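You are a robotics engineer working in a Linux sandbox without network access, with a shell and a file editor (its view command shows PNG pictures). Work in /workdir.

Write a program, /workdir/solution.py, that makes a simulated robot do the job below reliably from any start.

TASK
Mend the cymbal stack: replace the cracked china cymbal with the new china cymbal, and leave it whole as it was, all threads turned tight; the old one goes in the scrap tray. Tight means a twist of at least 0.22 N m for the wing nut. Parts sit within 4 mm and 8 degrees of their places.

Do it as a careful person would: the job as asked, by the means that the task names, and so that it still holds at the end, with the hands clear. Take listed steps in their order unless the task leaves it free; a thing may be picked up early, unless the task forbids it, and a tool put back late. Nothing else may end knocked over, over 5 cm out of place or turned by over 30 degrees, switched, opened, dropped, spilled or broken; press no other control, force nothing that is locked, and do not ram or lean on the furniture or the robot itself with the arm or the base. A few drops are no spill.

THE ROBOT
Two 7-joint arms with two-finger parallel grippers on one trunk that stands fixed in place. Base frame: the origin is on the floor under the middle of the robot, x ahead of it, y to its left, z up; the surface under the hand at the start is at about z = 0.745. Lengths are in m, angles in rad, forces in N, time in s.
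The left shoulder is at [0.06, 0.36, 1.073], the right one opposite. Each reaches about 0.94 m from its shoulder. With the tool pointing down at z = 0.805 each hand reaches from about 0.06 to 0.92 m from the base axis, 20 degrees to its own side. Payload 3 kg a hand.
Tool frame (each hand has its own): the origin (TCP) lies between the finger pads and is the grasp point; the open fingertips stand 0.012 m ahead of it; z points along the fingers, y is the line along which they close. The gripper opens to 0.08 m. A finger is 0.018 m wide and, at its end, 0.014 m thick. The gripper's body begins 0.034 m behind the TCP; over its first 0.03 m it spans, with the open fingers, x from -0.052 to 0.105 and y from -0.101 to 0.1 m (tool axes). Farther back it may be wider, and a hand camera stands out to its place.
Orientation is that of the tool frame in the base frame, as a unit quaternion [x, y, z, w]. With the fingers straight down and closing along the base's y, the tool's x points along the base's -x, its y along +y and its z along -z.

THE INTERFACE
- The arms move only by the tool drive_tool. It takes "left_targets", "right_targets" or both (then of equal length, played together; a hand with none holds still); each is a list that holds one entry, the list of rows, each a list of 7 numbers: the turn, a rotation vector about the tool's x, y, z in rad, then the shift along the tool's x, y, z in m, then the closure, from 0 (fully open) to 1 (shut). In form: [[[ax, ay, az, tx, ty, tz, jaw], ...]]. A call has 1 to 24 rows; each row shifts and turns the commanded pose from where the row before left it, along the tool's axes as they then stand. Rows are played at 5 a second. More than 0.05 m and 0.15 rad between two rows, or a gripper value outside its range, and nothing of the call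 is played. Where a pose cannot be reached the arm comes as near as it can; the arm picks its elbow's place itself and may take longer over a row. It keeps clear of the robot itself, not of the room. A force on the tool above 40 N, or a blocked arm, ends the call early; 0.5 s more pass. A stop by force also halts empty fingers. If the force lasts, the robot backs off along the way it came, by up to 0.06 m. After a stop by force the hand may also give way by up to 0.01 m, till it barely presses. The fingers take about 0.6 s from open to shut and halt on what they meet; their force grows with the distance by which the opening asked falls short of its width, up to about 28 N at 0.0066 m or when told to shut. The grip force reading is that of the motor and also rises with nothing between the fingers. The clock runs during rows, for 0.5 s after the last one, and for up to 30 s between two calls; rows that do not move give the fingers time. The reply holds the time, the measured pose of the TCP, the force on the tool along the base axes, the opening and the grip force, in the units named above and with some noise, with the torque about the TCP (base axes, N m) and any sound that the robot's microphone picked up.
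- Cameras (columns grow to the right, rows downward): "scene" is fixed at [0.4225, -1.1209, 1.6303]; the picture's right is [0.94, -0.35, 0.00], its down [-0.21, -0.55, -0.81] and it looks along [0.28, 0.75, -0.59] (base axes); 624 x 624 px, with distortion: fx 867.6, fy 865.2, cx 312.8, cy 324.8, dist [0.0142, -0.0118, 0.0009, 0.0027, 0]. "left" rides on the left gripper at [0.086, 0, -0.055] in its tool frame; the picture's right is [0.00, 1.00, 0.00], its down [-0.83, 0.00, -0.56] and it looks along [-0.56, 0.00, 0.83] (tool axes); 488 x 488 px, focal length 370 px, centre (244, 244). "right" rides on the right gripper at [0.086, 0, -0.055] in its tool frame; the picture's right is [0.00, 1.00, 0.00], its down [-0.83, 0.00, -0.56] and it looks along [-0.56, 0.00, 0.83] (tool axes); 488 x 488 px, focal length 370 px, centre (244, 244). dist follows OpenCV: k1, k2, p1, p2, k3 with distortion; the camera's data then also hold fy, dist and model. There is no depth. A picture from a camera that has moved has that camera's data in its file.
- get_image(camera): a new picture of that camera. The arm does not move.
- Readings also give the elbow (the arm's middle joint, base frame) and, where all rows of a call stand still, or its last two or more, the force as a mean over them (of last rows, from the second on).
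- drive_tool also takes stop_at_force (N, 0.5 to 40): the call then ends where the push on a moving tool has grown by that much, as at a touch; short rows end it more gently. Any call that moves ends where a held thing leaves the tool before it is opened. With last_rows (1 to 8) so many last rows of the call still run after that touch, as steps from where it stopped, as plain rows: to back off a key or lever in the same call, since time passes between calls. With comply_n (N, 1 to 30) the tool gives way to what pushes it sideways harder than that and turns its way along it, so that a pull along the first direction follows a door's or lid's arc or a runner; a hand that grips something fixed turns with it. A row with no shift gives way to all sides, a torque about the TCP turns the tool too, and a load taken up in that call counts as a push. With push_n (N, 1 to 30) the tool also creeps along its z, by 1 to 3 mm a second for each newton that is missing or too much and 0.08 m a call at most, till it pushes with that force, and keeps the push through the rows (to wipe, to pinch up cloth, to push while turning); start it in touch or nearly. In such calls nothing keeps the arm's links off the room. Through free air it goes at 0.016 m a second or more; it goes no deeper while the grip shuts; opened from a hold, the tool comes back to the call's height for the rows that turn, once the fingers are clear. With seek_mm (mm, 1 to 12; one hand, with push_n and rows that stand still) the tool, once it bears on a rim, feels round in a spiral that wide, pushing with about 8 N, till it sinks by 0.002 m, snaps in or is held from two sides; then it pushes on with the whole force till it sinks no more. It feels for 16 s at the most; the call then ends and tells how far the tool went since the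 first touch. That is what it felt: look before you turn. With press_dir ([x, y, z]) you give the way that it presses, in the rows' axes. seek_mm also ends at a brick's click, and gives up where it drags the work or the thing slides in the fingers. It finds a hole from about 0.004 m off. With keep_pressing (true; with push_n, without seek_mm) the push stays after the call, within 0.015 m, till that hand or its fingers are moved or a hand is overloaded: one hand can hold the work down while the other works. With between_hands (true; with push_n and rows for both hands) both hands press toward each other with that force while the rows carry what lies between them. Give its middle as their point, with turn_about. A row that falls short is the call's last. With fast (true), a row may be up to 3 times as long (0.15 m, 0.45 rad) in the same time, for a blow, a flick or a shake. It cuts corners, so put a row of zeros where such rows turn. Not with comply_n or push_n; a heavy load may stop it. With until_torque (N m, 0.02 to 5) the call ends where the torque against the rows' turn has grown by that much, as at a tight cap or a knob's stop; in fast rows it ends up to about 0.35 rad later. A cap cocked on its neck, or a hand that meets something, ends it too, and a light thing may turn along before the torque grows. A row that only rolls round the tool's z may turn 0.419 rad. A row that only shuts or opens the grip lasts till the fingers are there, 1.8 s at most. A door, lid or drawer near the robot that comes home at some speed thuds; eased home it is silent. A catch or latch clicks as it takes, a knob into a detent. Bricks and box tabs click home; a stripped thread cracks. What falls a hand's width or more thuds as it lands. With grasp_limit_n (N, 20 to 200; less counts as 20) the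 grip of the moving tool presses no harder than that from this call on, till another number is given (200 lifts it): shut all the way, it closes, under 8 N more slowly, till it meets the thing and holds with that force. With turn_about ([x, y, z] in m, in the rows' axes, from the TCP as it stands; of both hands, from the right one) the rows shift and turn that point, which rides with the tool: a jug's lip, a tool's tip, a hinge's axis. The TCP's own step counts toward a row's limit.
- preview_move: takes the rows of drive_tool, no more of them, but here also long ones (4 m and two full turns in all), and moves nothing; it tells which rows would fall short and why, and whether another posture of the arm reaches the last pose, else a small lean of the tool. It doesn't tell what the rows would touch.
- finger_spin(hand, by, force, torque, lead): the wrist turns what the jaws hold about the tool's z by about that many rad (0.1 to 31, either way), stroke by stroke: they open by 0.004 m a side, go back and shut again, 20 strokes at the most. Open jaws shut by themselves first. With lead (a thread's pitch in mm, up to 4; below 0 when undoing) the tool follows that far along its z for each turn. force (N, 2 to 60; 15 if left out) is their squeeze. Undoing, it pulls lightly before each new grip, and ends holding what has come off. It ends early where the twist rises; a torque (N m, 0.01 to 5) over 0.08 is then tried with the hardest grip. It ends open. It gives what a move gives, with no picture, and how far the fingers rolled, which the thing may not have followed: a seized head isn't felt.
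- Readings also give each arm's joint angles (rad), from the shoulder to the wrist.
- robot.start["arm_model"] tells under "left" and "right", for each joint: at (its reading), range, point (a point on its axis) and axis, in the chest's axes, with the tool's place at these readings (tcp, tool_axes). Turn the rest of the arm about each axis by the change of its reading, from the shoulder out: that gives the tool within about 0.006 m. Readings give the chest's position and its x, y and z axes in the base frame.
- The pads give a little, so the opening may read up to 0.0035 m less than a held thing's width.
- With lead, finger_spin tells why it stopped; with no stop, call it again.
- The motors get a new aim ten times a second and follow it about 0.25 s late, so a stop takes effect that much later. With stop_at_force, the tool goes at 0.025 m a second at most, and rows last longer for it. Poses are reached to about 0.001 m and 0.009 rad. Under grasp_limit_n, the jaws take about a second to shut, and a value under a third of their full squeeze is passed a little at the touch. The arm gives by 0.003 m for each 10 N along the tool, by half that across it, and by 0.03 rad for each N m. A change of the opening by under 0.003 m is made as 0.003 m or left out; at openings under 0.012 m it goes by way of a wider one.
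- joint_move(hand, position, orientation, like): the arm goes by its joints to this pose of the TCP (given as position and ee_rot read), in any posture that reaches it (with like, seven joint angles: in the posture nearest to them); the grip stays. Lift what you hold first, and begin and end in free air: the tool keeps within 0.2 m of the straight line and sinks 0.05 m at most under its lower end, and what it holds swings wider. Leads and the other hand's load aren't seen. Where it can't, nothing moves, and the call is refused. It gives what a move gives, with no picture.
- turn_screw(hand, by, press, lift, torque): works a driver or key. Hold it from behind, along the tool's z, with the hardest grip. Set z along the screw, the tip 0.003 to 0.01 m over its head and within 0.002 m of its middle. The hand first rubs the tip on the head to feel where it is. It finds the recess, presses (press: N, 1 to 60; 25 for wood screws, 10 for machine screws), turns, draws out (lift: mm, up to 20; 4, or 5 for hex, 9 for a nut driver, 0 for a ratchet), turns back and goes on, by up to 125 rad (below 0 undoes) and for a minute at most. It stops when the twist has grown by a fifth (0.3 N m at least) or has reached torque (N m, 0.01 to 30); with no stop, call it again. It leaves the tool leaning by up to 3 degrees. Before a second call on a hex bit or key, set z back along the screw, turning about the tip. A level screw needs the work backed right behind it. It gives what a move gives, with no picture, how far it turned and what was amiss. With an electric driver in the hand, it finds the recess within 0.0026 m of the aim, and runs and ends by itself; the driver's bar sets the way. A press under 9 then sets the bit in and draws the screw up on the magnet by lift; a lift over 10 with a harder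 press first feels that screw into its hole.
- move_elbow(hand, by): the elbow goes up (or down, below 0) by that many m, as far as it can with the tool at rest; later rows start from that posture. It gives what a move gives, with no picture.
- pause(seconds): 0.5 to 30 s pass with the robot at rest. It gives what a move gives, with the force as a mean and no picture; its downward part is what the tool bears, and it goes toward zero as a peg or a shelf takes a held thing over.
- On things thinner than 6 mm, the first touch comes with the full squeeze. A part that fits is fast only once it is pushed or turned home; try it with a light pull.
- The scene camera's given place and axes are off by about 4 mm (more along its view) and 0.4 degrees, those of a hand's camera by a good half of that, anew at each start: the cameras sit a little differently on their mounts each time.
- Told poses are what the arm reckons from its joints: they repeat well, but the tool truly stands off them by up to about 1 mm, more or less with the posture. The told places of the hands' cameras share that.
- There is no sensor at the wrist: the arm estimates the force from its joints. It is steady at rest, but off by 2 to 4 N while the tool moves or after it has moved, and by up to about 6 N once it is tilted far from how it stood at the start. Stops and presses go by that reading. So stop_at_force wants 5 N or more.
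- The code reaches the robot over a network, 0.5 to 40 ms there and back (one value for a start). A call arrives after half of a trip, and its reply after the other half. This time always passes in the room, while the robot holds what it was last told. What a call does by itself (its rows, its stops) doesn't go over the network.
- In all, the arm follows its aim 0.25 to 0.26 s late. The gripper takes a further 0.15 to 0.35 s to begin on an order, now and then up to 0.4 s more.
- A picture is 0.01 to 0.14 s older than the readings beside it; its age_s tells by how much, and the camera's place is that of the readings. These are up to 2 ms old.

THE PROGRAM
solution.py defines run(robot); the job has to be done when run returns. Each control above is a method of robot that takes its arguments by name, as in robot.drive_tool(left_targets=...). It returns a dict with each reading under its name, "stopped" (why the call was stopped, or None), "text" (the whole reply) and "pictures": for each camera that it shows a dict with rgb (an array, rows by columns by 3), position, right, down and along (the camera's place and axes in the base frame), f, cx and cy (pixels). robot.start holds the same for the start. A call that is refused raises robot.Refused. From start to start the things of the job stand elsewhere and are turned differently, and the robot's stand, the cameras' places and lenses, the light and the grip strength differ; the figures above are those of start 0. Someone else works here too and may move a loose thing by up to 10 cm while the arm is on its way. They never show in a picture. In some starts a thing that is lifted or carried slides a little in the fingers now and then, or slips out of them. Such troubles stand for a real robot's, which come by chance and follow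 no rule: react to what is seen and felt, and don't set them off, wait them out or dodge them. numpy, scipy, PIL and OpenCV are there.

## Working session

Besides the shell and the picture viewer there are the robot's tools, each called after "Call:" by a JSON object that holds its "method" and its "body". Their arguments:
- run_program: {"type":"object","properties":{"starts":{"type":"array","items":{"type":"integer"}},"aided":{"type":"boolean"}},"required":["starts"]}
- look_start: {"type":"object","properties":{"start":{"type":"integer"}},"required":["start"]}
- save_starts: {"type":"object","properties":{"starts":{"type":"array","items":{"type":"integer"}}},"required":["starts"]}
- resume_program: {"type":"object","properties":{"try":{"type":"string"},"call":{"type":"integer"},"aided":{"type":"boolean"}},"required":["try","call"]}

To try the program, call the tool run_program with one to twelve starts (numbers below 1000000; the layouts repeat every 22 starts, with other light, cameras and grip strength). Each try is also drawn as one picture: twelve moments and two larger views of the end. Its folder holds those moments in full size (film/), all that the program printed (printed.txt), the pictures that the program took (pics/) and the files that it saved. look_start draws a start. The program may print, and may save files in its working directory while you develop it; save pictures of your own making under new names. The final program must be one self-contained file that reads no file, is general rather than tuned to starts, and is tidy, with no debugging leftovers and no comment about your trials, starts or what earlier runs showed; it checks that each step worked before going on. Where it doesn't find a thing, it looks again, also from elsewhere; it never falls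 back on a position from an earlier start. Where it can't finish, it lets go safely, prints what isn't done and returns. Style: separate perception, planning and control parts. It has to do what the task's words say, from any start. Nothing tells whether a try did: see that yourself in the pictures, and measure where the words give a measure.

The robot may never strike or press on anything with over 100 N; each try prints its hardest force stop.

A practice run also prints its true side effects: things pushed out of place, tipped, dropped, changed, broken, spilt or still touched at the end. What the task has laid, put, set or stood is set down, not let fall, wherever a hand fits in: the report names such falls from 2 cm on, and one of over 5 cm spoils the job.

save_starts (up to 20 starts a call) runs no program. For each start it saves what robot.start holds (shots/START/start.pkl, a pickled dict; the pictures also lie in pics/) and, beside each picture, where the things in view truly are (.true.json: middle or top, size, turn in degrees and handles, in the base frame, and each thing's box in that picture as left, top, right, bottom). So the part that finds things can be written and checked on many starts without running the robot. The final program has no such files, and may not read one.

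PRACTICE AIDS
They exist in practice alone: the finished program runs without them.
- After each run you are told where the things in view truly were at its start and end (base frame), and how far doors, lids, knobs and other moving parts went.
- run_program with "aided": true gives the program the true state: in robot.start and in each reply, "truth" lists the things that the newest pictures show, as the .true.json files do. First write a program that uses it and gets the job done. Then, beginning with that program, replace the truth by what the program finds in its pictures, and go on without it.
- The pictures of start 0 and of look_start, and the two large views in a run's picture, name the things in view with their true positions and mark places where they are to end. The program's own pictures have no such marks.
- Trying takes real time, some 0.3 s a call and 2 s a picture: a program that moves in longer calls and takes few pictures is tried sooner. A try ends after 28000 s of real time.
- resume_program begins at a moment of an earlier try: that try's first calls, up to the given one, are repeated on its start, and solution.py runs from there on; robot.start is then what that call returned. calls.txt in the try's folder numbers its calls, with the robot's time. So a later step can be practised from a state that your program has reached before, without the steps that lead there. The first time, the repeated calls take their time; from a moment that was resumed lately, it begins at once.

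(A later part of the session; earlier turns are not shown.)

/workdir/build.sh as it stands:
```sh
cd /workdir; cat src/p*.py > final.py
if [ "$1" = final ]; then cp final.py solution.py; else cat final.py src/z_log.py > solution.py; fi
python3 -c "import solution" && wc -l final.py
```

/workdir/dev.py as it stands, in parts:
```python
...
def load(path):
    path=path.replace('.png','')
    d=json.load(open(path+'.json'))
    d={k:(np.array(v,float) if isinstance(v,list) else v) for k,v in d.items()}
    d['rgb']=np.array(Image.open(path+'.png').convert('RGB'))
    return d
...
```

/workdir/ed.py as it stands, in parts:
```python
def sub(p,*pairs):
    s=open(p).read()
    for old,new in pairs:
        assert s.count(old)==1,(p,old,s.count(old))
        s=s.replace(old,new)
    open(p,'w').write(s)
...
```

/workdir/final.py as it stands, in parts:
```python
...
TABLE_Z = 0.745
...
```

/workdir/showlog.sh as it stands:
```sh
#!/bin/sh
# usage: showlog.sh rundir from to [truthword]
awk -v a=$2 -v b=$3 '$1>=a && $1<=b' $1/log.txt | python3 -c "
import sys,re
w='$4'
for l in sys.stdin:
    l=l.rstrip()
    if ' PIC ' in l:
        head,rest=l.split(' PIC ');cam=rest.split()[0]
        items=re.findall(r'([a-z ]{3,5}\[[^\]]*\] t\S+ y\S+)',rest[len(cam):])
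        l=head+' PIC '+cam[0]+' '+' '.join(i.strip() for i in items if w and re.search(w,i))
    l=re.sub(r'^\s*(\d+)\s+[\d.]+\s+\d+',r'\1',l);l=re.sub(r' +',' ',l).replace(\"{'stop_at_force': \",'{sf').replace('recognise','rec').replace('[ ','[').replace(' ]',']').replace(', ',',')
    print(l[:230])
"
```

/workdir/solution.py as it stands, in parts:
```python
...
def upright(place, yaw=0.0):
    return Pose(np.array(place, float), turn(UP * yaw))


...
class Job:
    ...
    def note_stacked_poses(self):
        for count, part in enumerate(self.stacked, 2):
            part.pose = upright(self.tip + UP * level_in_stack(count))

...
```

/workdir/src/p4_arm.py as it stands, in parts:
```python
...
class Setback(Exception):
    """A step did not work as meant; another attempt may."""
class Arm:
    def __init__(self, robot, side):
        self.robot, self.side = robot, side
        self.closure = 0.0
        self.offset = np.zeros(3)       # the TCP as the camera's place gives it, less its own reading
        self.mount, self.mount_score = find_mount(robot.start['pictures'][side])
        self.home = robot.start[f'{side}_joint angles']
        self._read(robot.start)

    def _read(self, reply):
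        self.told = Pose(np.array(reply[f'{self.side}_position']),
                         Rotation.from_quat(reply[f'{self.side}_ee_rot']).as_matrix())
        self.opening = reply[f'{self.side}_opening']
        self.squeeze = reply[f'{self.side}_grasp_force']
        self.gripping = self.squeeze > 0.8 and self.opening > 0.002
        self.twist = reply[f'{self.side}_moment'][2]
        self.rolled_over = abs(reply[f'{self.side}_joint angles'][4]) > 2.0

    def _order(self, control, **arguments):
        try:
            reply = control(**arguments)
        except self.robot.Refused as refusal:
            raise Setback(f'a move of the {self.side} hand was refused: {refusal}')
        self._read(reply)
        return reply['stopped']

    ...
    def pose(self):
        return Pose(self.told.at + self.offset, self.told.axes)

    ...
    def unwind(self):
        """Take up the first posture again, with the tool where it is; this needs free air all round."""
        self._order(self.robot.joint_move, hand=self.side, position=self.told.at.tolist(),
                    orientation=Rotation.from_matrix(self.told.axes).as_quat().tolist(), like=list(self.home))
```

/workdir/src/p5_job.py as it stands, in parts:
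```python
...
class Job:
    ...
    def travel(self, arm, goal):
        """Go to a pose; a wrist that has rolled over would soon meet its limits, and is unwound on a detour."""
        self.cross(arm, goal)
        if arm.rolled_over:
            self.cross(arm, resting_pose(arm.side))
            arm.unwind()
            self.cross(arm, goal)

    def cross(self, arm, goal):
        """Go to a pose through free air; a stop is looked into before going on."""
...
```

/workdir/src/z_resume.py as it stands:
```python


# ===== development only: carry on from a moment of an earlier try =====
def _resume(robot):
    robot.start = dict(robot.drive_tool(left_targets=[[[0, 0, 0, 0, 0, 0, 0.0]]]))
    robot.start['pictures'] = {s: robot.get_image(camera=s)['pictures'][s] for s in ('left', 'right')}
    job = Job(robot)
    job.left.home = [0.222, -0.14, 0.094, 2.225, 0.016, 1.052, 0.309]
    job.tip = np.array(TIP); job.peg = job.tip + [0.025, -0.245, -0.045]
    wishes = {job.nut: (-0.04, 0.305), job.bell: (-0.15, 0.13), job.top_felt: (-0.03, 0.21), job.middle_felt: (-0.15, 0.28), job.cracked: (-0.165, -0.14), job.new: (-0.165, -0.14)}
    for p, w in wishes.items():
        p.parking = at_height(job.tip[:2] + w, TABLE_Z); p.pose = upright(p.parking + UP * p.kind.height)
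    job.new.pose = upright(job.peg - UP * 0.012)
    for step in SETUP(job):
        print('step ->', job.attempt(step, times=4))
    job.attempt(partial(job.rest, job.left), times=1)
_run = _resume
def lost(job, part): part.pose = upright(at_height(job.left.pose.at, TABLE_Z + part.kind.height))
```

View /workdir/runs/032_start61/film.png

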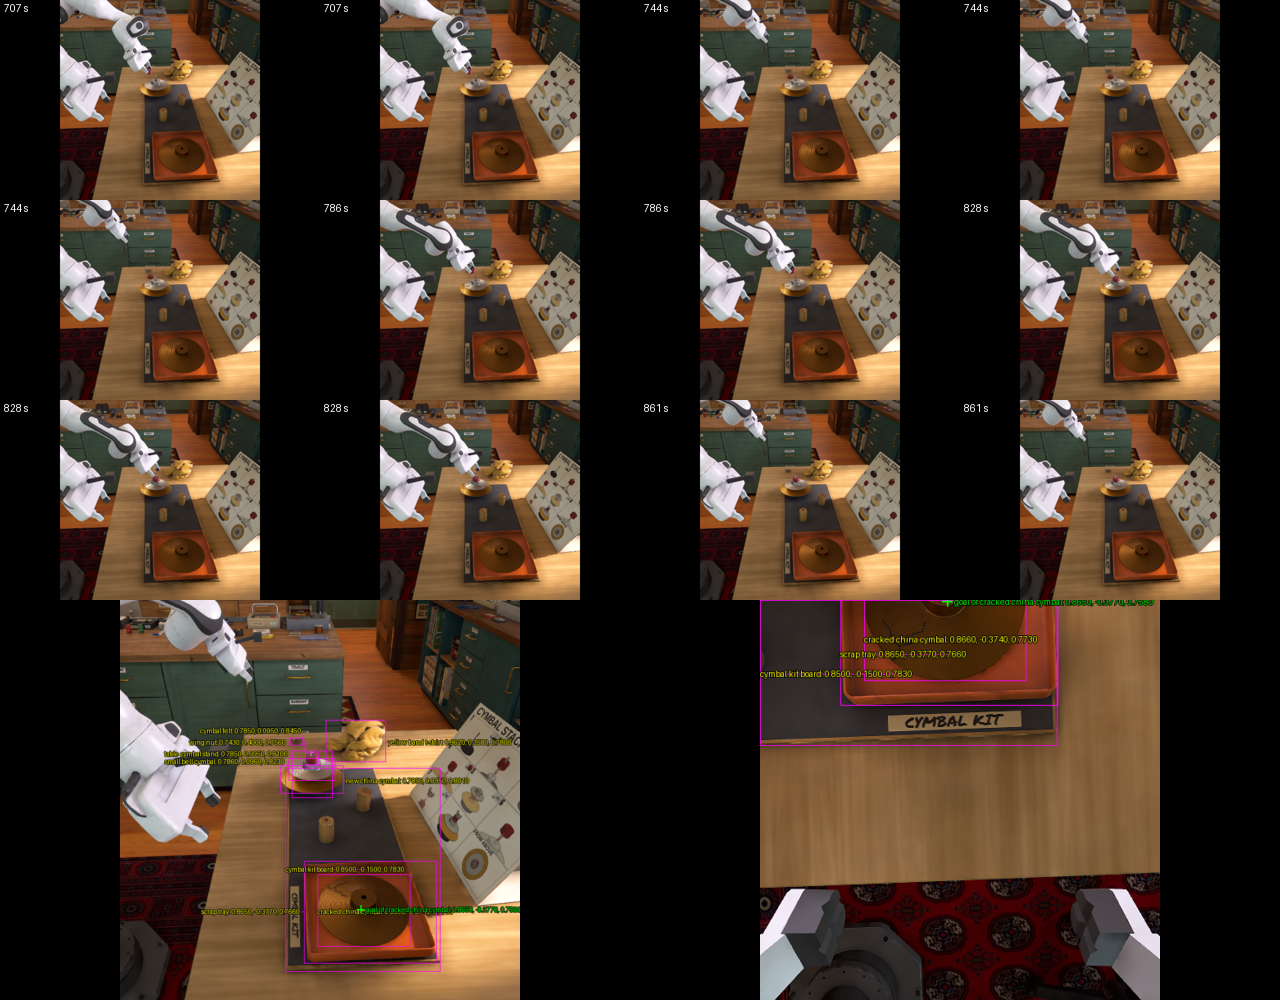

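```bash
cd /workdir; grep -o " l [0-9]* \[[^]]*\] y[-0-9.]* .* j \[[^]]*\]" runs/031_start57/log.txt | sed 's/F \[.*\] Mz [-0-9.]*//' | awk 'NR%6==1' | head -30; python3 - <<'EOF'
import pickle,glob
s=pickle.load(open(sorted(glob.glob('/workdir/shots/*/start.pkl'))[0],'rb'))
for j in s['arm_model']['left']['joints'] if 'joints' in s['arm_model']['left'] else s['arm_model']['left']: print(j)
for f in sorted(glob.glob('/workdir/shots/*/start.pkl'))[:22]:
    s=pickle.load(open(f,'rb')); print(f.split('/')[-2], s['left_position'], s['left_joint angles'], s['right_position'])
EOF
grep -c "out of reach" runs/027_*/log.txt runs/028*/log.txt runs/029*/log.txt
```

```text
 l 1 [759.4 242.3 914.6] y-3.30  j [-0.274, -0.003]
 l 15 [768.2 253.7 786.8] y-3.24  j [-0.344, -0.178]
 l 1 [766.8 319.9 842.4] y-3.20  j [-0.386, -0.112]
 l 1 [769.5 320.1 765.8] y-3.19  j [-0.375, -0.222]
 l 6 [751.3 305.8 766.1] y-3.22  j [-0.412, -0.269]
at
range
point
axis
slides
tcp
tool_axes
0 [0.5362, 0.2031, 1.0728] [0.222, -0.14, 0.094, 2.225, 0.016, 1.052, 0.309] [0.6252, -0.1862, 1.0208]
1 [0.468, 0.2116, 1.0803] [0.213, -0.353, 0.126, 2.417, 0.051, 1.075, 0.307] [0.6542, -0.2207, 1.1065]
10 [0.5304, 0.3281, 1.0206] [-0.009, -0.166, 0.075, 2.396, 0.016, 0.908, 0.056] [0.4831, -0.2, 1.1047]
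11 [0.5962, 0.2731, 1.007] [0.094, 0.059, 0.066, 2.171, -0.005, 0.911, 0.164] [0.5337, -0.2216, 1.0771]
12 [0.5014, 0.2196, 1.0505] [0.169, -0.23, 0.133, 2.381, 0.037, 0.99, 0.279] [0.5823, -0.2128, 1.0853]
13 [0.5161, 0.2702, 1.017] [0.105, -0.18, 0.087, 2.421, 0.019, 0.899, 0.18] [0.577, -0.2893, 1.0287]
14 [0.5865, 0.3529, 1.0852] [0.019, -0.073, -0.005, 2.119, 0.0, 1.096, 0.014] [0.5863, -0.1981, 1.0776]
15 [0.532, 0.2162, 1.062] [0.175, -0.152, 0.117, 2.267, 0.021, 1.025, 0.279] [0.6029, -0.2259, 1.0972]
16 [0.5861, 0.284, 1.099] [0.093, -0.068, 0.049, 2.075, 0.003, 1.133, 0.14] [0.6131, -0.1881, 1.0507]
17 [0.6072, 0.2905, 1.0743] [0.052, 0.01, 0.073, 2.049, -0.002, 1.082, 0.126] [0.5885, -0.2228, 1.0181]
18 [0.6179, 0.2644, 1.0964] [0.105, 0.037, 0.066, 1.957, -0.003, 1.148, 0.171] [0.5502, -0.2604, 1.1118]
19 [0.5203, 0.2778, 1.0162] [0.094, -0.169, 0.082, 2.414, 0.017, 0.895, 0.162] [0.6351, -0.1863, 1.1063]
2 [0.4506, 0.3084, 1.0312] [0.066, -0.424, 0.063, 2.616, 0.031, 0.948, 0.105] [0.5807, -0.1312, 1.1053]
20 [0.531, 0.3413, 1.0346] [0.017, -0.185, 0.021, 2.379, 0.005, 0.946, 0.035] [0.5888, -0.0975, 1.087]
21 [0.5976, 0.2745, 1.1112] [0.112, -0.038, 0.045, 2.009, 0.002, 1.171, 0.155] [0.5027, -0.2089, 1.0838]
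22 [0.4852, 0.2114, 1.016] [0.225, -0.223, 0.108, 2.47, 0.031, 0.892, 0.312] [0.5029, -0.1702, 1.012]
23 [0.4882, 0.1799, 1.047] [0.281, -0.222, 0.113, 2.381, 0.03, 0.981, 0.375] [0.5969, -0.2419, 1.0501]
24 [0.4518, 0.2722, 1.0768] [0.091, -0.456, 0.119, 2.517, 0.059, 1.077, 0.171] [0.5611, -0.2064, 1.0483]
25 [0.5211, 0.2934, 1.105] [0.051, -0.272, 0.087, 2.278, 0.024, 1.134, 0.122] [0.5164, -0.2255, 1.0652]
26 [0.5859, 0.3239, 1.0851] [0.033, -0.073, 0.033, 2.117, 0.003, 1.096, 0.065] [0.5904, -0.2655, 1.097]
27 [0.6114, 0.3085, 1.0225] [0.094, 0.068, -0.002, 2.115, 0.0, 0.958, 0.091] [0.5735, -0.19, 1.0818]
28 [0.6184, 0.2285, 1.0568] [0.148, 0.089, 0.086, 1.995, -0.009, 1.058, 0.237] [0.4866, -0.2156, 1.0417]
runs/027_start100/log.txt:0
runs/027_start101/log.txt:0
runs/027_start102/log.txt:0
runs/027_start103/log.txt:0
runs/027_start104/log.txt:0
runs/027_start105/log.txt:0
runs/027_start106/log.txt:0
runs/027_start107/log.txt:0
runs/028_start47/log.txt:0
runs/028_start48/log.txt:0
runs/028_start49/log.txt:12
runs/028_start50/log.txt:0
runs/028_start51/log.txt:2
runs/028_start52/log.txt:9
runs/028_start53/log.txt:0
runs/028_start54/log.txt:0
runs/029_start55/log.txt:0
runs/029_start56/log.txt:0
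runs/029_start57/log.txt:0
runs/029_start58/log.txt:0
runs/029_start59/log.txt:0
runs/029_start60/log.txt:0
runs/029_start61/log.txt:22
runs/029_start62/log.txt:0
```

```bash
cd /workdir; cat ed.py; python3 - <<'EOF'
from ed import sub
sub('src/p4_arm.py',
("""        self.home = robot.start[f'{side}_joint angles']
        self._read(robot.start)
""","""        self.cramped = False            # the wrist has met a limit, or has rolled over and soon will
        self.home = {'position': list(robot.start[f'{side}_position']),
                     'orientation': list(robot.start[f'{side}_ee_rot']),
                     'like': list(robot.start[f'{side}_joint angles'])}
        self._read(robot.start)
"""),
("""        self.rolled_over = abs(reply[f'{self.side}_joint angles'][4]) > 2.0
""","""        self.cramped |= abs(reply[f'{self.side}_joint angles'][4]) > 2.0 or 'out of reach' in reply['text']
"""),
('''        """Take up the first posture again, with the tool where it is; this needs free air all round."""
        self._order(self.robot.joint_move, hand=self.side, position=self.told.at.tolist(),
                    orientation=Rotation.from_matrix(self.told.axes).as_quat().tolist(), like=list(self.home))
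''','''        """Take up the first pose and posture again; this needs free air all round."""
        if self.pose.at[2] < TABLE_Z + 0.2:
            raise Setback(f'the {self.side} hand cannot get clear of the table')
        self.cramped = False
        self._order(self.robot.joint_move, hand=self.side, **self.home)
'''))
sub('src/p5_job.py',
('''        """Go to a pose; a wrist that has rolled over would soon meet its limits, and is unwound on a detour."""
        self.cross(arm, goal)
        if arm.rolled_over:
''','''        """Go to a pose; a cramped arm is unwound on a detour."""
        self.cross(arm, goal)
        if arm.cramped:
'''))
sub('src/z_resume.py',
("    job.left.home = [0.222, -0.14, 0.094, 2.225, 0.016, 1.052, 0.309]\n",
 "    job.left.home = dict(position=[0.5362, 0.2031, 1.0728], orientation=[-0.002, 1.0, -0.001, 0.001], like=[0.222, -0.14, 0.094, 2.225, 0.016, 1.052, 0.309])\n"))
import pickle
s=pickle.load(open('shots/0/start.pkl','rb')); print(s.keys()); print(type(s['left_position']), type(s['left_position'][0])); print(s['arm_model']['left']['range']); print(s.get('text','NO TEXT')[:300])
EOF
grep -l "out of reach" runs/0[12]*/log.txt | tr '\n' ' '
```

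```text
def sub(p,*pairs):
    s=open(p).read()
    for old,new in pairs:
        assert s.count(old)==1,(p,old,s.count(old))
        s=s.replace(old,new)
    open(p,'w').write(s)
def span(p,a,b,new):
    s=open(p).read();i=s.index(a);j=s.index(b,i);open(p,'w').write(s[:i]+new+s[j:])
dict_keys(['stopped', 'text', 'time', 'left_position', 'left_ee_rot', 'left_wrist_force', 'left_moment', 'left_opening', 'left_grasp_force', 'left_joint angles', 'left_elbow', 'right_position', 'right_ee_rot', 'right_wrist_force', 'right_moment', 'right_opening', 'right_grasp_force', 'right_joint angles', 'right_elbow', 'chest position', 'chest axes', 'pictures', 'arm_model'])
<class 'list'> <class 'float'>
[[-2.86234, 2.86234], [-1.72788, 1.72788], [-2.86234, 2.86234], [0.10472, 3.03687], [-2.86234, 2.86234], [-0.57596, 3.12414], [-3.64774, 2.07694]]
time: 0.0
left_position: [0.5362, 0.2031, 1.0728]
left_ee_rot: [-0.002, 1.0, -0.001, 0.001]
left_wrist_force: [0.0, -0.1, -0.1]
left_moment: [0.01, 0.02, 0.03]
left_opening: 0.08
left_grasp_force: 0.1
left_joint angles: [0.222, -0.14, 0.094, 2.225, 0.016, 1.052, 0.309]
left_elbow: [0.0949, 0.344, 1.
runs/026_start39/log.txt runs/026_start42/log.txt runs/028_start49/log.txt runs/028_start51/log.txt runs/028_start52/log.txt runs/029_start61/log.txt 
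```

```bash
cd /workdir; for r in 026_start39 026_start42 028_start49 028_start51 028_start52; do echo == $r; grep "out of reach" runs/$r/log.txt | cut -c1-260 | sed 's/F \[.*\] Mz//' | sed -n '1,2p;$p'; done;  sh build.sh; cat src/z_resume.py >> solution.py; cat >> solution.py <<'EOF'
TIP=[0.785,0.094,0.8671]
def SETUP(job):
    job.stacked=[job.new, job.middle_felt, job.bell]; job.note_stacked_poses()
    job.cracked.pose=upright([0.7,-0.4,0.773])
    job.top_felt.pose=upright([0.755,0.304,0.763])
    return [partial(job.put_on, job.top_felt)]
EOF
```

```text
== 026_start39
 134  196.5  302    l 13 [964.6 321.3 877.9] y-3.19  -0.09 w 0.0799 0.0  ['left hand out of reach, approached as far as the arm can: row 10 (row 10: the arm is stret']
 138  208.7  315    l 10 [517.8 336.4 847.8] y-3.19  -0.1 w 0.0799 0.2  ['left hand out of reach, approached as far as the arm can: row 8 (row 8: joint 6 at its end']
 171  292.1  369    l 8 [514.7 346.7 853.9] y-2.73  -0.26 w 0.0799 0.1  ['left hand out of reach, approached as far as the arm can: row 4 (row 4: joint 2, 7 at its ']
== 026_start42
 190  262.8  373    l 3 [632.2 473.9 775.6] y-2.95  0.0 w 0.0335 2.7 {'stop_at_force': 8} ['left hand out of reach, approached as far as the arm can: row 2 (row 2: joint 6 at its end']
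 190  262.8  373    l 3 [632.2 473.9 775.6] y-2.95  0.0 w 0.0335 2.7 {'stop_at_force': 8} ['left hand out of reach, approached as far as the arm can: row 2 (row 2: joint 6 at its end']
== 028_start49
 280  394.5  584    r 17 [ 702.2 -178.5  875. ] y3.44  -0.24 w 0.08 0.0 {'stop_at_force': 8} ['right hand out of reach, approached as far as the arm can: row 2 (row 2: joint 6 at its en']
 281  396.6  586    r 24 [ 703.6 -178.2  865.7] y3.44  -0.3 w 0.08 0.0 {'stop_at_force': 8} ['right hand out of reach, approached as far as the arm can: row 8 (row 8: joint 6 at its en']
 318  471.9  668    r 14 [ 707.6 -176.7  822.5] y3.43  -0.23 w 0.08 0.0 {'stop_at_force': 8} ['right hand out of reach, approached as far as the arm can: row 3 (row 3: joint 6 at its en']
== 028_start51
 307  416.8  576    l 15 [706.1 206.4 827.1] y-3.38  -0.17 w 0.0796 0.0 {'stop_at_force': 8} ['left hand out of reach, approached as far as the arm can: row 7 (row 7: joint 6 at its end']
 308  421.2  580    l 21 [707.5 205.2 801.6] y-3.38  -0.23 w 0.0796 0.1 {'stop_at_force': 8} ['left hand out of reach, approached as far as the arm can: row 20 (row 20: joint 6 at its e']
 308  421.2  580    l 21 [707.5 205.2 801.6] y-3.38  -0.23 w 0.0796 0.1 {'stop_at_force': 8} ['left hand out of reach, approached as far as the arm can: row 20 (row 20: joint 6 at its e']
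== 028_start52
 205  283.6  419    l 7 [684.  179.4 898.9] y-3.38  -0.03 w 0.0801 0.0  ['left hand out of reach, approached as far as the arm can: row 5 (row 5: joint 6 at its end']
 207  289.8  423    l 24 [689.5 180.1 834.8] y-3.39  0.02 w 0.0801 0.0 {'stop_at_force': 8} ['left hand out of reach, approached as far as the arm can: row 2 (row 2: joint 6 at its end']
 247  399.6  506    l 10 [684.2 178.4 872.4] y-3.39  -0.16 w 0.0801 0.1 {'stop_at_force': 12} ['left hand out of reach, approached as far as the arm can: row 1 (row 1: joint 6 at its end']
1312 final.py
```

Call:
{"method": "resume_program", "body": {"try": "029_start61", "call": 538, "aided": true}}

```text
start 61: the program ran to its end; ended at 784 s after 44 calls; force stops 0; side effects: none; picture: runs/033_start61/film.png
truly, at the start (base frame, m): cymbal felt middle [0.785, 0.095, 0.845], turned -90.0 degrees; new china cymbal middle [0.81, -0.15, 0.796], turned -90.0 degrees; small bell cymbal middle [0.785, 0.095, 0.823], turned -90.0 degrees; wing nut middle [0.785, 0.095, 0.865], turned -90.0 degrees; cracked china cymbal middle [0.785, 0.095, 0.801], turned -90.0 degrees; scrap top [0.865, -0.377, 0.758], turned -90.0 degrees; table cymbal stand middle [0.785, 0.095, 0.81], turned -90.0 degrees
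truly, at the end (base frame, m): cymbal felt middle [0.785, 0.094, 0.845], turned 100.0 degrees; new china cymbal middle [0.785, 0.095, 0.801], turned -80.0 degrees; small bell cymbal middle [0.785, 0.095, 0.823], turned -90.0 degrees; wing nut middle [0.743, 0.4, 0.756], turned -1.0 degrees; cracked china cymbal middle [0.866, -0.374, 0.773], turned -133.0 degrees; scrap top [0.865, -0.377, 0.758], turned -90.0 degrees; scrap tray middle [0.865, -0.377, 0.766], turned -90.0 degrees; table cymbal stand middle [0.785, 0.095, 0.81], turned -90.0 degrees; cymbal kit board middle [0.85, -0.15, 0.783], turned -90.0 degrees; yellow band t-shirt middle [0.962, 0.358, 0.78], its own corners (two of the hem, then the upper outer ends) [[1.004, 0.384, 0.746], [0.964, 0.347, 0.746], [0.849, 0.385, 0.746], [0.932, 0.394, 0.746]], the middle of its top edge [0.93, 0.379, 0.803], 16% lying open
step -> None
calls 44 sim 784.1 real 70 5:unwind
```

```bash
cd /workdir; ./showlog.sh runs/029_start58 105 130 "wing" | cut -c1-200 | head -60
```

```text
105 l 2 [785.8 196. 878.] y-3.14 F [-0.5,1.2,-0.4] Mz -0.06 w 0.0578 0.2
106 l 1 [785.8 195.7 878.1] y-3.14 F [-0.3,0.5,-0.4] Mz -0.06 w 0.0138 43.2
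107 l 9 [785.8 195.7 878.5] y0.00 F [-0.5,0.3,-0.8] Mz -0.09 w 0.0138 43.1
107 >> nut_is_free
108 l 4 [785.8 196.2 881.8] y-0.00 F [-1.1,0.3,-2.4] Mz 0.02 w 0.0138 43.5
109 l 2 [786. 195.8 878.4] y-0.00 F [-1.5,0.0,-0.1] Mz -0.06 w 0.0138 42.6
109 >> lift wing nut
110 l 5 [786.2 195.4 894.6] y-0.00 F [-0.7,0.6,-2.5] Mz -0.04 w 0.0138 43.1 {sf10}
111 PIC l wing [786,194,889] t0 y-1.0
111 fit held [786.3 196.1 891.] d [0.5 0. 0.2] tilt 0.5 yaw 179 score 0.71 seen 0.81 tier 0
111 >> set_down
112 l 8 [756.2 409.5 852.2] y0.00 F [-0.2,1.0,-0.6] Mz -0.09 w 0.0338 0.0 ['heard: thud']
113 l 3 [756.4 409.6 851.6] y0.00 F [-0.3,1.5,-0.2] Mz 0.01 w 0.0 33.5
114 l 1 [756.4 409.6 851.6] y0.00 F [-0.3,1.5,-0.2] Mz 0.01 w 0.0 33.1
114 ## DROP wing nut [756. 410.1 851.9]
115 PIC l wing [768,337,756] t0 y-1.0
115 !! SETBACK the wing nut has slipped out of the fingers
115 >> free_hand
116 l 1 [756.4 409.6 851.6] y0.00 F [-0.4,1.4,-0.2] Mz 0.0 w 0.0602 0.0
117 l 14 [757.3 409.9 915.3] y0.00 F [0.2,0.7,-1.8] Mz 0.0 w 0.0602 0.1 {sf12}
117 >> free_hand
117 >> take_off_nut
117 >> locate wing nut
118 l 24 [752.5 408.9 847.8] y-2.73 F [-1.1,-0.5,-0.6] Mz -0.01 w 0.0602 0.0
119 l 5 [751.9 409.4 838.4] y-3.07 F [-0.7,-0.5,0.1] Mz -0.12 w 0.0602 0.1
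120 PIC l wing [768,337,756] t0 y-1.0
120 fit rec [758.1 405.5 756.8] d [2. -4.5 -2.2] tilt 0.0 yaw -28 score 0.11 seen 1.00 tier 0 NONE
121 l 8 [716.5 406.5 1045.4] y-3.07 F [-1.7,-0.5,-1.9] Mz -0.23 w 0.0602 0.0
122 PIC l wing [768,337,756] t0 y-1.0
122 search 0.023 (array([768.1,338.7,758.1]),-3,0)
123 l 9 [765. 337.1 838.1] y-3.17 F [-1.7,0.6,-0.3] Mz -0.08 w 0.0602 0.1
124 PIC l wing [768,337,756] t0 y-1.0
124 fit rec [767.8 338.4 756.6] d [-0.4 -0.3 -1.5] tilt 0.0 yaw -2 score 0.60 seen 1.00 tier 0
124 swing 0.0
124 >> reach_round wing nut
125 l 1 [764.9 337.2 838.2] y-3.17 F [-1.7,0.6,-0.3] Mz -0.09 w 0.0572 0.0
126 l 24 [768.3 338.1 839.] y-0.38 F [-0.4,1.1,-0.9] Mz -0.04 w 0.0572 0.0
127 l 4 [768.3 338.1 839.] y-0.03 F [-1.4,1.8,-0.7] Mz 0.07 w 0.0572 0.0
128 l 17 [769.3 337.6 774.7] y-0.03 F [-0.5,3.0,0.0] Mz -0.14 w 0.0572 0.1 {sf8} ['stopped in row 16 (left hand): the force on the tool changed by as much as was asked; the ']
129 l 9 [768.9 338.1 772.7] y-0.03 F [0.7,-0.2,2.3] Mz 0.09 w 0.0572 0.0 {sf8} ['stopped in row 5 (left hand): the force on the tool changed by as much as was asked; the c']
129 !! SETBACK the fingers do not get round the wing nut
129 >> free_hand
130 l 24 [768.2 334.9 890.1] y-0.04 F [-0.3,0.8,-1.7] Mz -0.09 w 0.0572 0.1 {sf12}
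```

```bash
cd /workdir; sh build.sh; cat src/z_resume.py >> solution.py; cat >> solution.py <<'EOF'
TIP=[0.7855,0.195,0.867]
def SETUP(job):
    job.stacked=[job.cracked, job.middle_felt, job.bell, job.top_felt]; job.note_stacked_poses()
    job.nut.parking=np.array([0.756,0.50,0.745])
    lost(job, job.nut)
    return [job.take_off_nut, job.put_on_nut]
EOF
```

```text
1312 final.py
```

Call:
{"method": "resume_program", "body": {"try": "029_start58", "call": 117, "aided": true}}

```text
start 58: the program ran to its end; ended at 468 s after 197 calls; force stops 0; side effects: none; picture: runs/034_start58/film.png
truly, at the start (base frame, m): cymbal felt middle [0.785, 0.195, 0.845], turned -90.0 degrees; new china cymbal middle [0.81, -0.05, 0.796], turned -90.0 degrees; small bell cymbal middle [0.785, 0.195, 0.823], turned -90.0 degrees; wing nut middle [0.785, 0.195, 0.865], turned -90.0 degrees; cracked china cymbal middle [0.785, 0.195, 0.801], turned -90.0 degrees; scrap top [0.865, -0.277, 0.758], turned -90.0 degrees; cymbal kit board middle [0.85, -0.05, 0.783], turned -90.0 degrees; scrap tray middle [0.865, -0.277, 0.766], turned -90.0 degrees
truly, at the end (base frame, m): cymbal felt middle [0.786, 0.194, 0.845], turned -92.0 degrees; new china cymbal middle [0.81, -0.05, 0.796], turned -90.0 degrees; small bell cymbal middle [0.786, 0.194, 0.823], turned -92.0 degrees; wing nut middle [0.785, 0.195, 0.865], turned 88.0 degrees; cracked china cymbal middle [0.785, 0.195, 0.801], turned -92.0 degrees; scrap top [0.865, -0.277, 0.758], turned -90.0 degrees; scrap tray middle [0.865, -0.277, 0.766], turned -90.0 degrees; table cymbal stand middle [0.785, 0.195, 0.81], turned -91.0 degrees; cymbal kit board middle [0.85, -0.05, 0.783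], turned -90.0 degrees; yellow band t-shirt middle [0.962, 0.458, 0.78], its own corners (two of the hem, then the upper outer ends) [[1.004, 0.484, 0.746], [0.965, 0.447, 0.746], [0.849, 0.485, 0.746], [0.932, 0.494, 0.746]], the middle of its top edge [0.93, 0.479, 0.803], 16% lying open
step -> None
step -> None
calls 197 sim 467.9 real 979 twist 0.64 after 48 deg | twist 0.46 after 7 deg
```

```bash
cd /workdir; ls runs | tail -4; ./showlog.sh runs/034_start58 0 45 "wing" | cut -c1-170 | grep -v "^[0-9]* l [12] " | head -60
```

```text
031_start57
032_start61
033_start61
034_start58
2 PIC l wing [768,337,756] t0 y-1.0
3 PIC r wing [768,337,756] t0 y-1.0
3 >> take_off_nut
3 >> locate wing nut
4 l 24 [753.7 410.2 847.3] y-2.73 F [-0.4,-0.4,0.3] Mz -0.1 j [0.007,-0.037] w 0.0799 0.1
5 l 5 [752.6 409.7 838.6] y-3.07 F [-0.1,-0.3,-2.5] Mz -0.08 j [-0.175,-0.161] w 0.0799 0.1
6 PIC l wing [768,337,756] t0 y-1.0
6 fit rec [759.3 402.8 759.9] d [2.3 -7.1 0.9] tilt 0.0 yaw -15 score 0.12 seen 1.00 tier 0 NONE
7 l 8 [717.9 405.4 1045.2] y-3.07 F [-1.8,1.3,-2.7] Mz -0.11 j [-0.075,0.202] w 0.0799 0.0
8 PIC l wing [768,337,756] t0 y-1.0
8 search 0.023 (array([768.6,338.6,758.]),-2,0)
9 l 9 [765.8 336.9 837.3] y-3.17 F [-1.2,-0.9,-1.6] Mz -0.06 j [-0.232,-0.129] w 0.0799 0.0
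10 PIC l wing [768,337,756] t0 y-1.0
10 fit rec [767.9 338.7 755.8] d [-0.6 0.1 -2.2] tilt 0.0 yaw -2 score 0.60 seen 1.00 tier 0
10 swing 1.57
10 >> reach_round wing nut
12 l 17 [767.7 337.8 837.6] y-1.60 F [-0.3,0.6,0.0] Mz -0.04 j [0.262,0.852] w 0.0581 0.0
13 l 17 [767.9 337.5 759.5] y-1.61 F [-1.1,0.8,0.3] Mz -0.06 j [0.276,0.747] w 0.0581 0.1 {sf8}
14 PIC l wing [768,337,756] t0 y-1.0
14 fit rec [768.2 338.5 758.4] d [0.3 -0.2 2.6] tilt 0.0 yaw -1 score 0.63 seen 1.00 tier 0
16 >> lift wing nut
17 l 10 [768.6 338.2 802.5] y-1.59 F [-1.4,1.8,-2.5] Mz -0.19 j [0.286,0.819] w 0.0443 43.5 {sf10}
18 PIC l wing [769,337,796] t0 y-1.0
18 fit held [768.5 339.2 799.] d [0.1 0.5 0.2] tilt 0.9 yaw -1 score 0.69 seen 0.87 tier 0
18 >> set_down
19 l 15 [756.1 498.7 802.1] y-0.00 F [-0.7,1.9,-0.4] Mz -0.02 j [0.572,0.878] w 0.0443 43.1
20 PIC l wing [757,497,796] t0 y90.0
20 fit held [755.7 499.4 798.6] d [0.1 -0. -0.] tilt 0.4 yaw 89 score 0.74 seen 0.87 tier 0
21 l 8 [756.2 499.4 769.4] y0.01 F [0.5,-0.2,-0.3] Mz 0.17 j [0.613,0.846] w 0.0443 43.2 {sf8}
22 PIC l wing [756,498,763] t0 y90.0
22 fit held [755.4 500.1 766.1] d [-0.2 0. 0.1] tilt 0.1 yaw 90 score 0.73 seen 0.87 tier 0
23 l 6 [757.1 499.9 762.1] y-0.00 F [-0.7,-0.4,0.7] Mz -0.02 j [0.613,0.84] w 0.0443 43.0 {sf8}
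25 PIC l wing [757,498,756] t0 y90.0
25 fit rec [755.9 500.8 758.8] d [-0.4 0.2 0.] tilt 0.0 yaw 90 score 0.71 seen 1.00 tier 0
26 l 3 [756.3 499.4 812.2] y-0.00 F [-0.6,0.9,-0.8] Mz -0.05 j [0.572,0.894] w 0.0583 0.1
26 >> put_on_nut
26 >> fetch wing nut
26 >> sight_stack
27 l 24 [777.5 255.9 909.8] y-2.69 F [-1.5,1.7,-1.0] Mz -0.03 j [0.127,0.215] w 0.0583 0.0
28 l 8 [782.2 195.3 917.3] y-3.36 F [-1.2,1.1,-1.6] Mz -0.08 j [-0.119,0.056] w 0.0583 0.0
29 PIC l wing [757,498,756] t0 y90.0
29 fit rec_rod [785.7 196.6 867.] d [0.2 1.6 0.] tilt 0.0 yaw 0 score 0.73 seen 0.91
29 fit rec_rod [785.9 196.4 867.] d [0.2 -0.2 0.] tilt 0.0 yaw 0 score 0.70 seen 1.00
29 >> locate wing nut
30 l 12 [752.2 499.6 839.4] y-2.94 F [-1.3,0.1,-0.7] Mz -0.13 j [-0.119,-0.129] w 0.0583 0.0
31 PIC l wing [757,498,756] t0 y90.0
31 fit rec [756.8 500.3 756.8] d [0.9 -0.5 -2.] tilt 0.0 yaw 91 score 0.57 seen 1.00 tier 0
31 swing 0.0
31 >> reach_round wing nut
33 l 17 [757.3 499.9 839.3] y-1.55 F [-2.1,-0.7,-0.8] Mz -0.09 j [0.288,0.864] w 0.0583 0.2
34 l 17 [757.6 499.4 761.3] y-1.55 F [-0.5,1.6,0.7] Mz -0.13 j [0.304,0.761] w 0.0583 0.2 {sf8}
35 PIC l wing [757,498,756] t0 y90.0
35 fit rec [756.9 500.5 758.4] d [0. 0.2 1.6] tilt 0.0 yaw 89 score 0.65 seen 1.00 tier 0
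38 >> lift wing nut
39 l 10 [757.5 499.7 802.5] y-1.59 F [-0.4,-0.6,-3.1] Mz 0.05 j [0.295,0.822] w 0.0138 43.0 {sf10}
40 PIC l wing [758,499,797] t0 y90.0
40 fit held [757.5 500.2 799.2] d [0.7 -0.1 0.] tilt 0.8 yaw 90 score 0.65 seen 0.82 tier 0
40 >> thread_on wing nut
40 >> aim_at_rod wing nut
41 l 15 [784.9 214.8 902.2] y-0.00 F [-0.7,1.2,-0.6] Mz 0.0 j [0.443,1.073] w 0.0138 42.8
```

```bash
cd /workdir; ./showlog.sh runs/029_start60 372 386 "small" | cut -c1-170 | head -32; grep "fit recognise_rod" runs/029_start60/log.txt | tail -1; grep ">> put_on\|>> take_off\|>> scrap\|DROP" runs/029_start60/log.txt | head -20; grep " PIC left" runs/029_start60/log.txt | awk '$1<379' | tail -3 | cut -c1-400
```

```text
372 l 2 [631. 225.4 771.] y-3.38 F [1.3,-0.7,0.8] Mz 0.09 w 0.08 0.0
373 l 1 [630.9 225.4 771.1] y-3.38 F [1.1,-0.3,0.2] Mz 0.11 w 0.0497 24.9
373 >> lift bell cymbal
374 l 10 [631.4 225.1 812.2] y-3.38 F [-0.4,-0.4,-2.7] Mz -0.02 w 0.0497 25.2 {sf10}
375 PIC l small[636,224,799] t0 y-83.0
375 fit held [636. 224.7 811.7] d [-0. -0.1 0.2] tilt 0.6 yaw 6 score 0.65 seen 0.70 tier 0
375 >> thread_on bell cymbal
375 >> aim_at_rod bell cymbal
376 l 9 [662.1 180.7 880.7] y-3.43 F [-0.1,-0.3,0.3] Mz 0.07 w 0.0 18.5 ['stopped in row 4 (left hand): the held thing left the tool; the commanded pose is now the ']
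377 PIC l small[649,202,758] t0 y-83.0
377 !! SETBACK the bell cymbal has slipped out of the fingers
377 >> free_hand
378 l 1 [662.1 180.7 880.8] y-3.43 F [0.8,0.0,-0.3] Mz 0.03 w 0.0598 0.1
379 l 8 [661.9 180.5 914.9] y-3.43 F [0.8,-1.0,-1.5] Mz 0.04 w 0.0598 0.0 {sf12}
379 >> free_hand
379 >> put_on bell cymbal
379 >> sight_stack
380 l 7 [782.3 95.8 915.8] y-3.49 F [-0.9,-0.6,-1.3] Mz 0.19 w 0.0598 0.0
381 PIC l small[649,202,758] t0 y-83.0
381 fit rec_rod [785.6 95.2 866.7] d [-0.3 0.1 0.] tilt 0.0 yaw 0 score 0.69 seen 0.94
381 fit rec_rod [786. 95.3 866.7] d [0.4 0.1 0.] tilt 0.0 yaw 0 score 0.71 seen 1.00
381 >> locate bell cymbal
382 l 8 [658.1 181.8 850.8] y-3.43 F [-0.1,0.6,1.2] Mz 0.17 w 0.0598 0.0
383 PIC l small[649,202,758] t0 y-83.0
383 fit rec [651.6 183.8 758.1] d [-10.5 2.3 -12.9] tilt 29.0 yaw 2 score 0.51 seen 0.93 tier 2
383 swing -0.03
383 >> reach_round bell cymbal
384 l 1 [658.1 181.8 850.9] y-3.43 F [-0.2,0.7,1.0] Mz 0.17 w 0.0798 0.1
385 l 7 [648.5 183. 851.4] y-3.59 F [-0.8,0.9,-1.2] Mz -0.04 w 0.0798 0.1
386 l 20 [648.2 183.5 783.4] y-3.59 F [-0.7,1.5,1.1] Mz -0.01 w 0.0798 0.0 {sf8} ['stopped in row 17 (left hand): the force on the tool changed by as much as was asked; t
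 443  630.3 1031       fit recognise_rod [786.1  95.2 866.7] d [0.5 0.2 0. ] tilt 0.0 yaw 0 score 0.73 seen 1.00
  14   24.5   28 >> take_off_nut
 196  274.1  624 ## DROP cracked china [616.5 -42.4 817.4]
 220  306.1  672 >> scrap
 236  331.8  702 ## DROP cracked china [ 823.1 -326.5  850.6]
 239  336.4  707 >> scrap
 287  402.6  804 >> put_on new china
 302  423.9  827 ## DROP new china [654.4  72.1 911.9]
 305  426.2  829 >> put_on new china
 336  464.5  883 >> put_on middle felt
 361  493.4  932 >> put_on bell cymbal
 379  514.7  953 >> put_on bell cymbal
 390  534.9  969 >> put_on bell cymbal
 401  554.2  981 >> put_on bell cymbal
 411  571.8  993 >> put_on bell cymbal
 421  589.6 1003 >> put_on bell cymbal
 431  608.4 1016 >> put_on bell cymbal
 441  627.4 1029 >> put_on bell cymbal
 369  502.8  942 PIC left felt[755, 305, 754] t0 y-71.0 new c[785, 94, 801] t0 y-80.0 small[635, 224, 758] t0 y-83.0 wing [745, 400, 756] t0 y0.0 crack[864, -376, 773] t0 y-130.0 table[785, 95, 810] t0 y-90.0
 375  509.9  948 PIC left felt[755, 305, 754] t0 y-71.0 new c[785, 94, 801] t0 y-80.0 small[636, 224, 799] t0 y-83.0 wing [745, 400, 756] t0 y0.0 crack[864, -376, 773] t0 y-130.0 table[785, 95, 810] t0 y-90.0
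 377  511.3  951 PIC left felt[785, 95, 825] t0 y-80.0 felt[755, 305, 754] t0 y-71.0 new c[785, 94, 801] t0 y-80.0 small[649, 202, 758] t0 y-83.0 wing [745, 400, 756] t0 y0.0 crack[864, -376, 773] t0 y-130.0 table[785, 95, 810] t0 y-90.0
```

```bash
cd /workdir; sh build.sh; cat src/z_resume.py >> solution.py; cat >> solution.py <<'EOF'
TIP=[0.7858,0.0952,0.8667]
def SETUP(job):
    job.stacked=[job.new, job.middle_felt]; job.note_stacked_poses()
    job.cracked.pose=upright([0.864,-0.376,0.785])
    job.top_felt.pose=upright([0.755,0.305,0.763]); job.nut.pose=upright([0.745,0.4,0.759])
    lost(job, job.bell)
    return [partial(job.put_on, job.bell)]
EOF
```

```text
1312 final.py
```

Call:
{"method": "resume_program", "body": {"try": "029_start60", "call": 379, "aided": true}}

```text
start 60: the program ran to its end; ended at 554 s after 34 calls; force stops 0; side effects: none; picture: runs/035_start60/film.png
truly, at the start (base frame, m): cymbal felt middle [0.785, 0.095, 0.845], turned -90.0 degrees; new china cymbal middle [0.81, -0.15, 0.796], turned -90.0 degrees; small bell cymbal middle [0.785, 0.095, 0.823], turned -90.0 degrees; wing nut middle [0.785, 0.095, 0.865], turned -90.0 degrees; cracked china cymbal middle [0.785, 0.095, 0.801], turned -90.0 degrees; scrap top [0.865, -0.377, 0.758], turned -90.0 degrees
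truly, at the end (base frame, m): cymbal felt middle [0.785, 0.095, 0.825], turned -80.0 degrees; new china cymbal middle [0.785, 0.094, 0.801], turned -80.0 degrees; small bell cymbal middle [0.784, 0.094, 0.823], turned -83.0 degrees; cracked china cymbal middle [0.864, -0.376, 0.773], turned -130.0 degrees; scrap top [0.865, -0.377, 0.758], turned -90.0 degrees; scrap tray middle [0.865, -0.377, 0.766], turned -90.0 degrees; table cymbal stand middle [0.785, 0.095, 0.81], turned -90.0 degrees; cymbal kit board middle [0.85, -0.15, 0.783], turned -90.0 degrees; yellow band t-shirt middle [0.962, 0.358, 0.78], its own corners (two of the hem, then the upper outer ends) [[1.004, 0.384, 0.746], [0.964, 0.347, 0.746], [0.849, 0.385, 0.746], [0.932, 0.394, 0.746]], the middle of its top edge [0.93, 0.379, 0.803], 16% lying open
step -> None
calls 34 sim 554.3 real 702
```

```bash
cd /workdir; cp -r src src_v4; sh build.sh && cat src/z_drop.py >> solution.py
```

```text
1312 final.py
```

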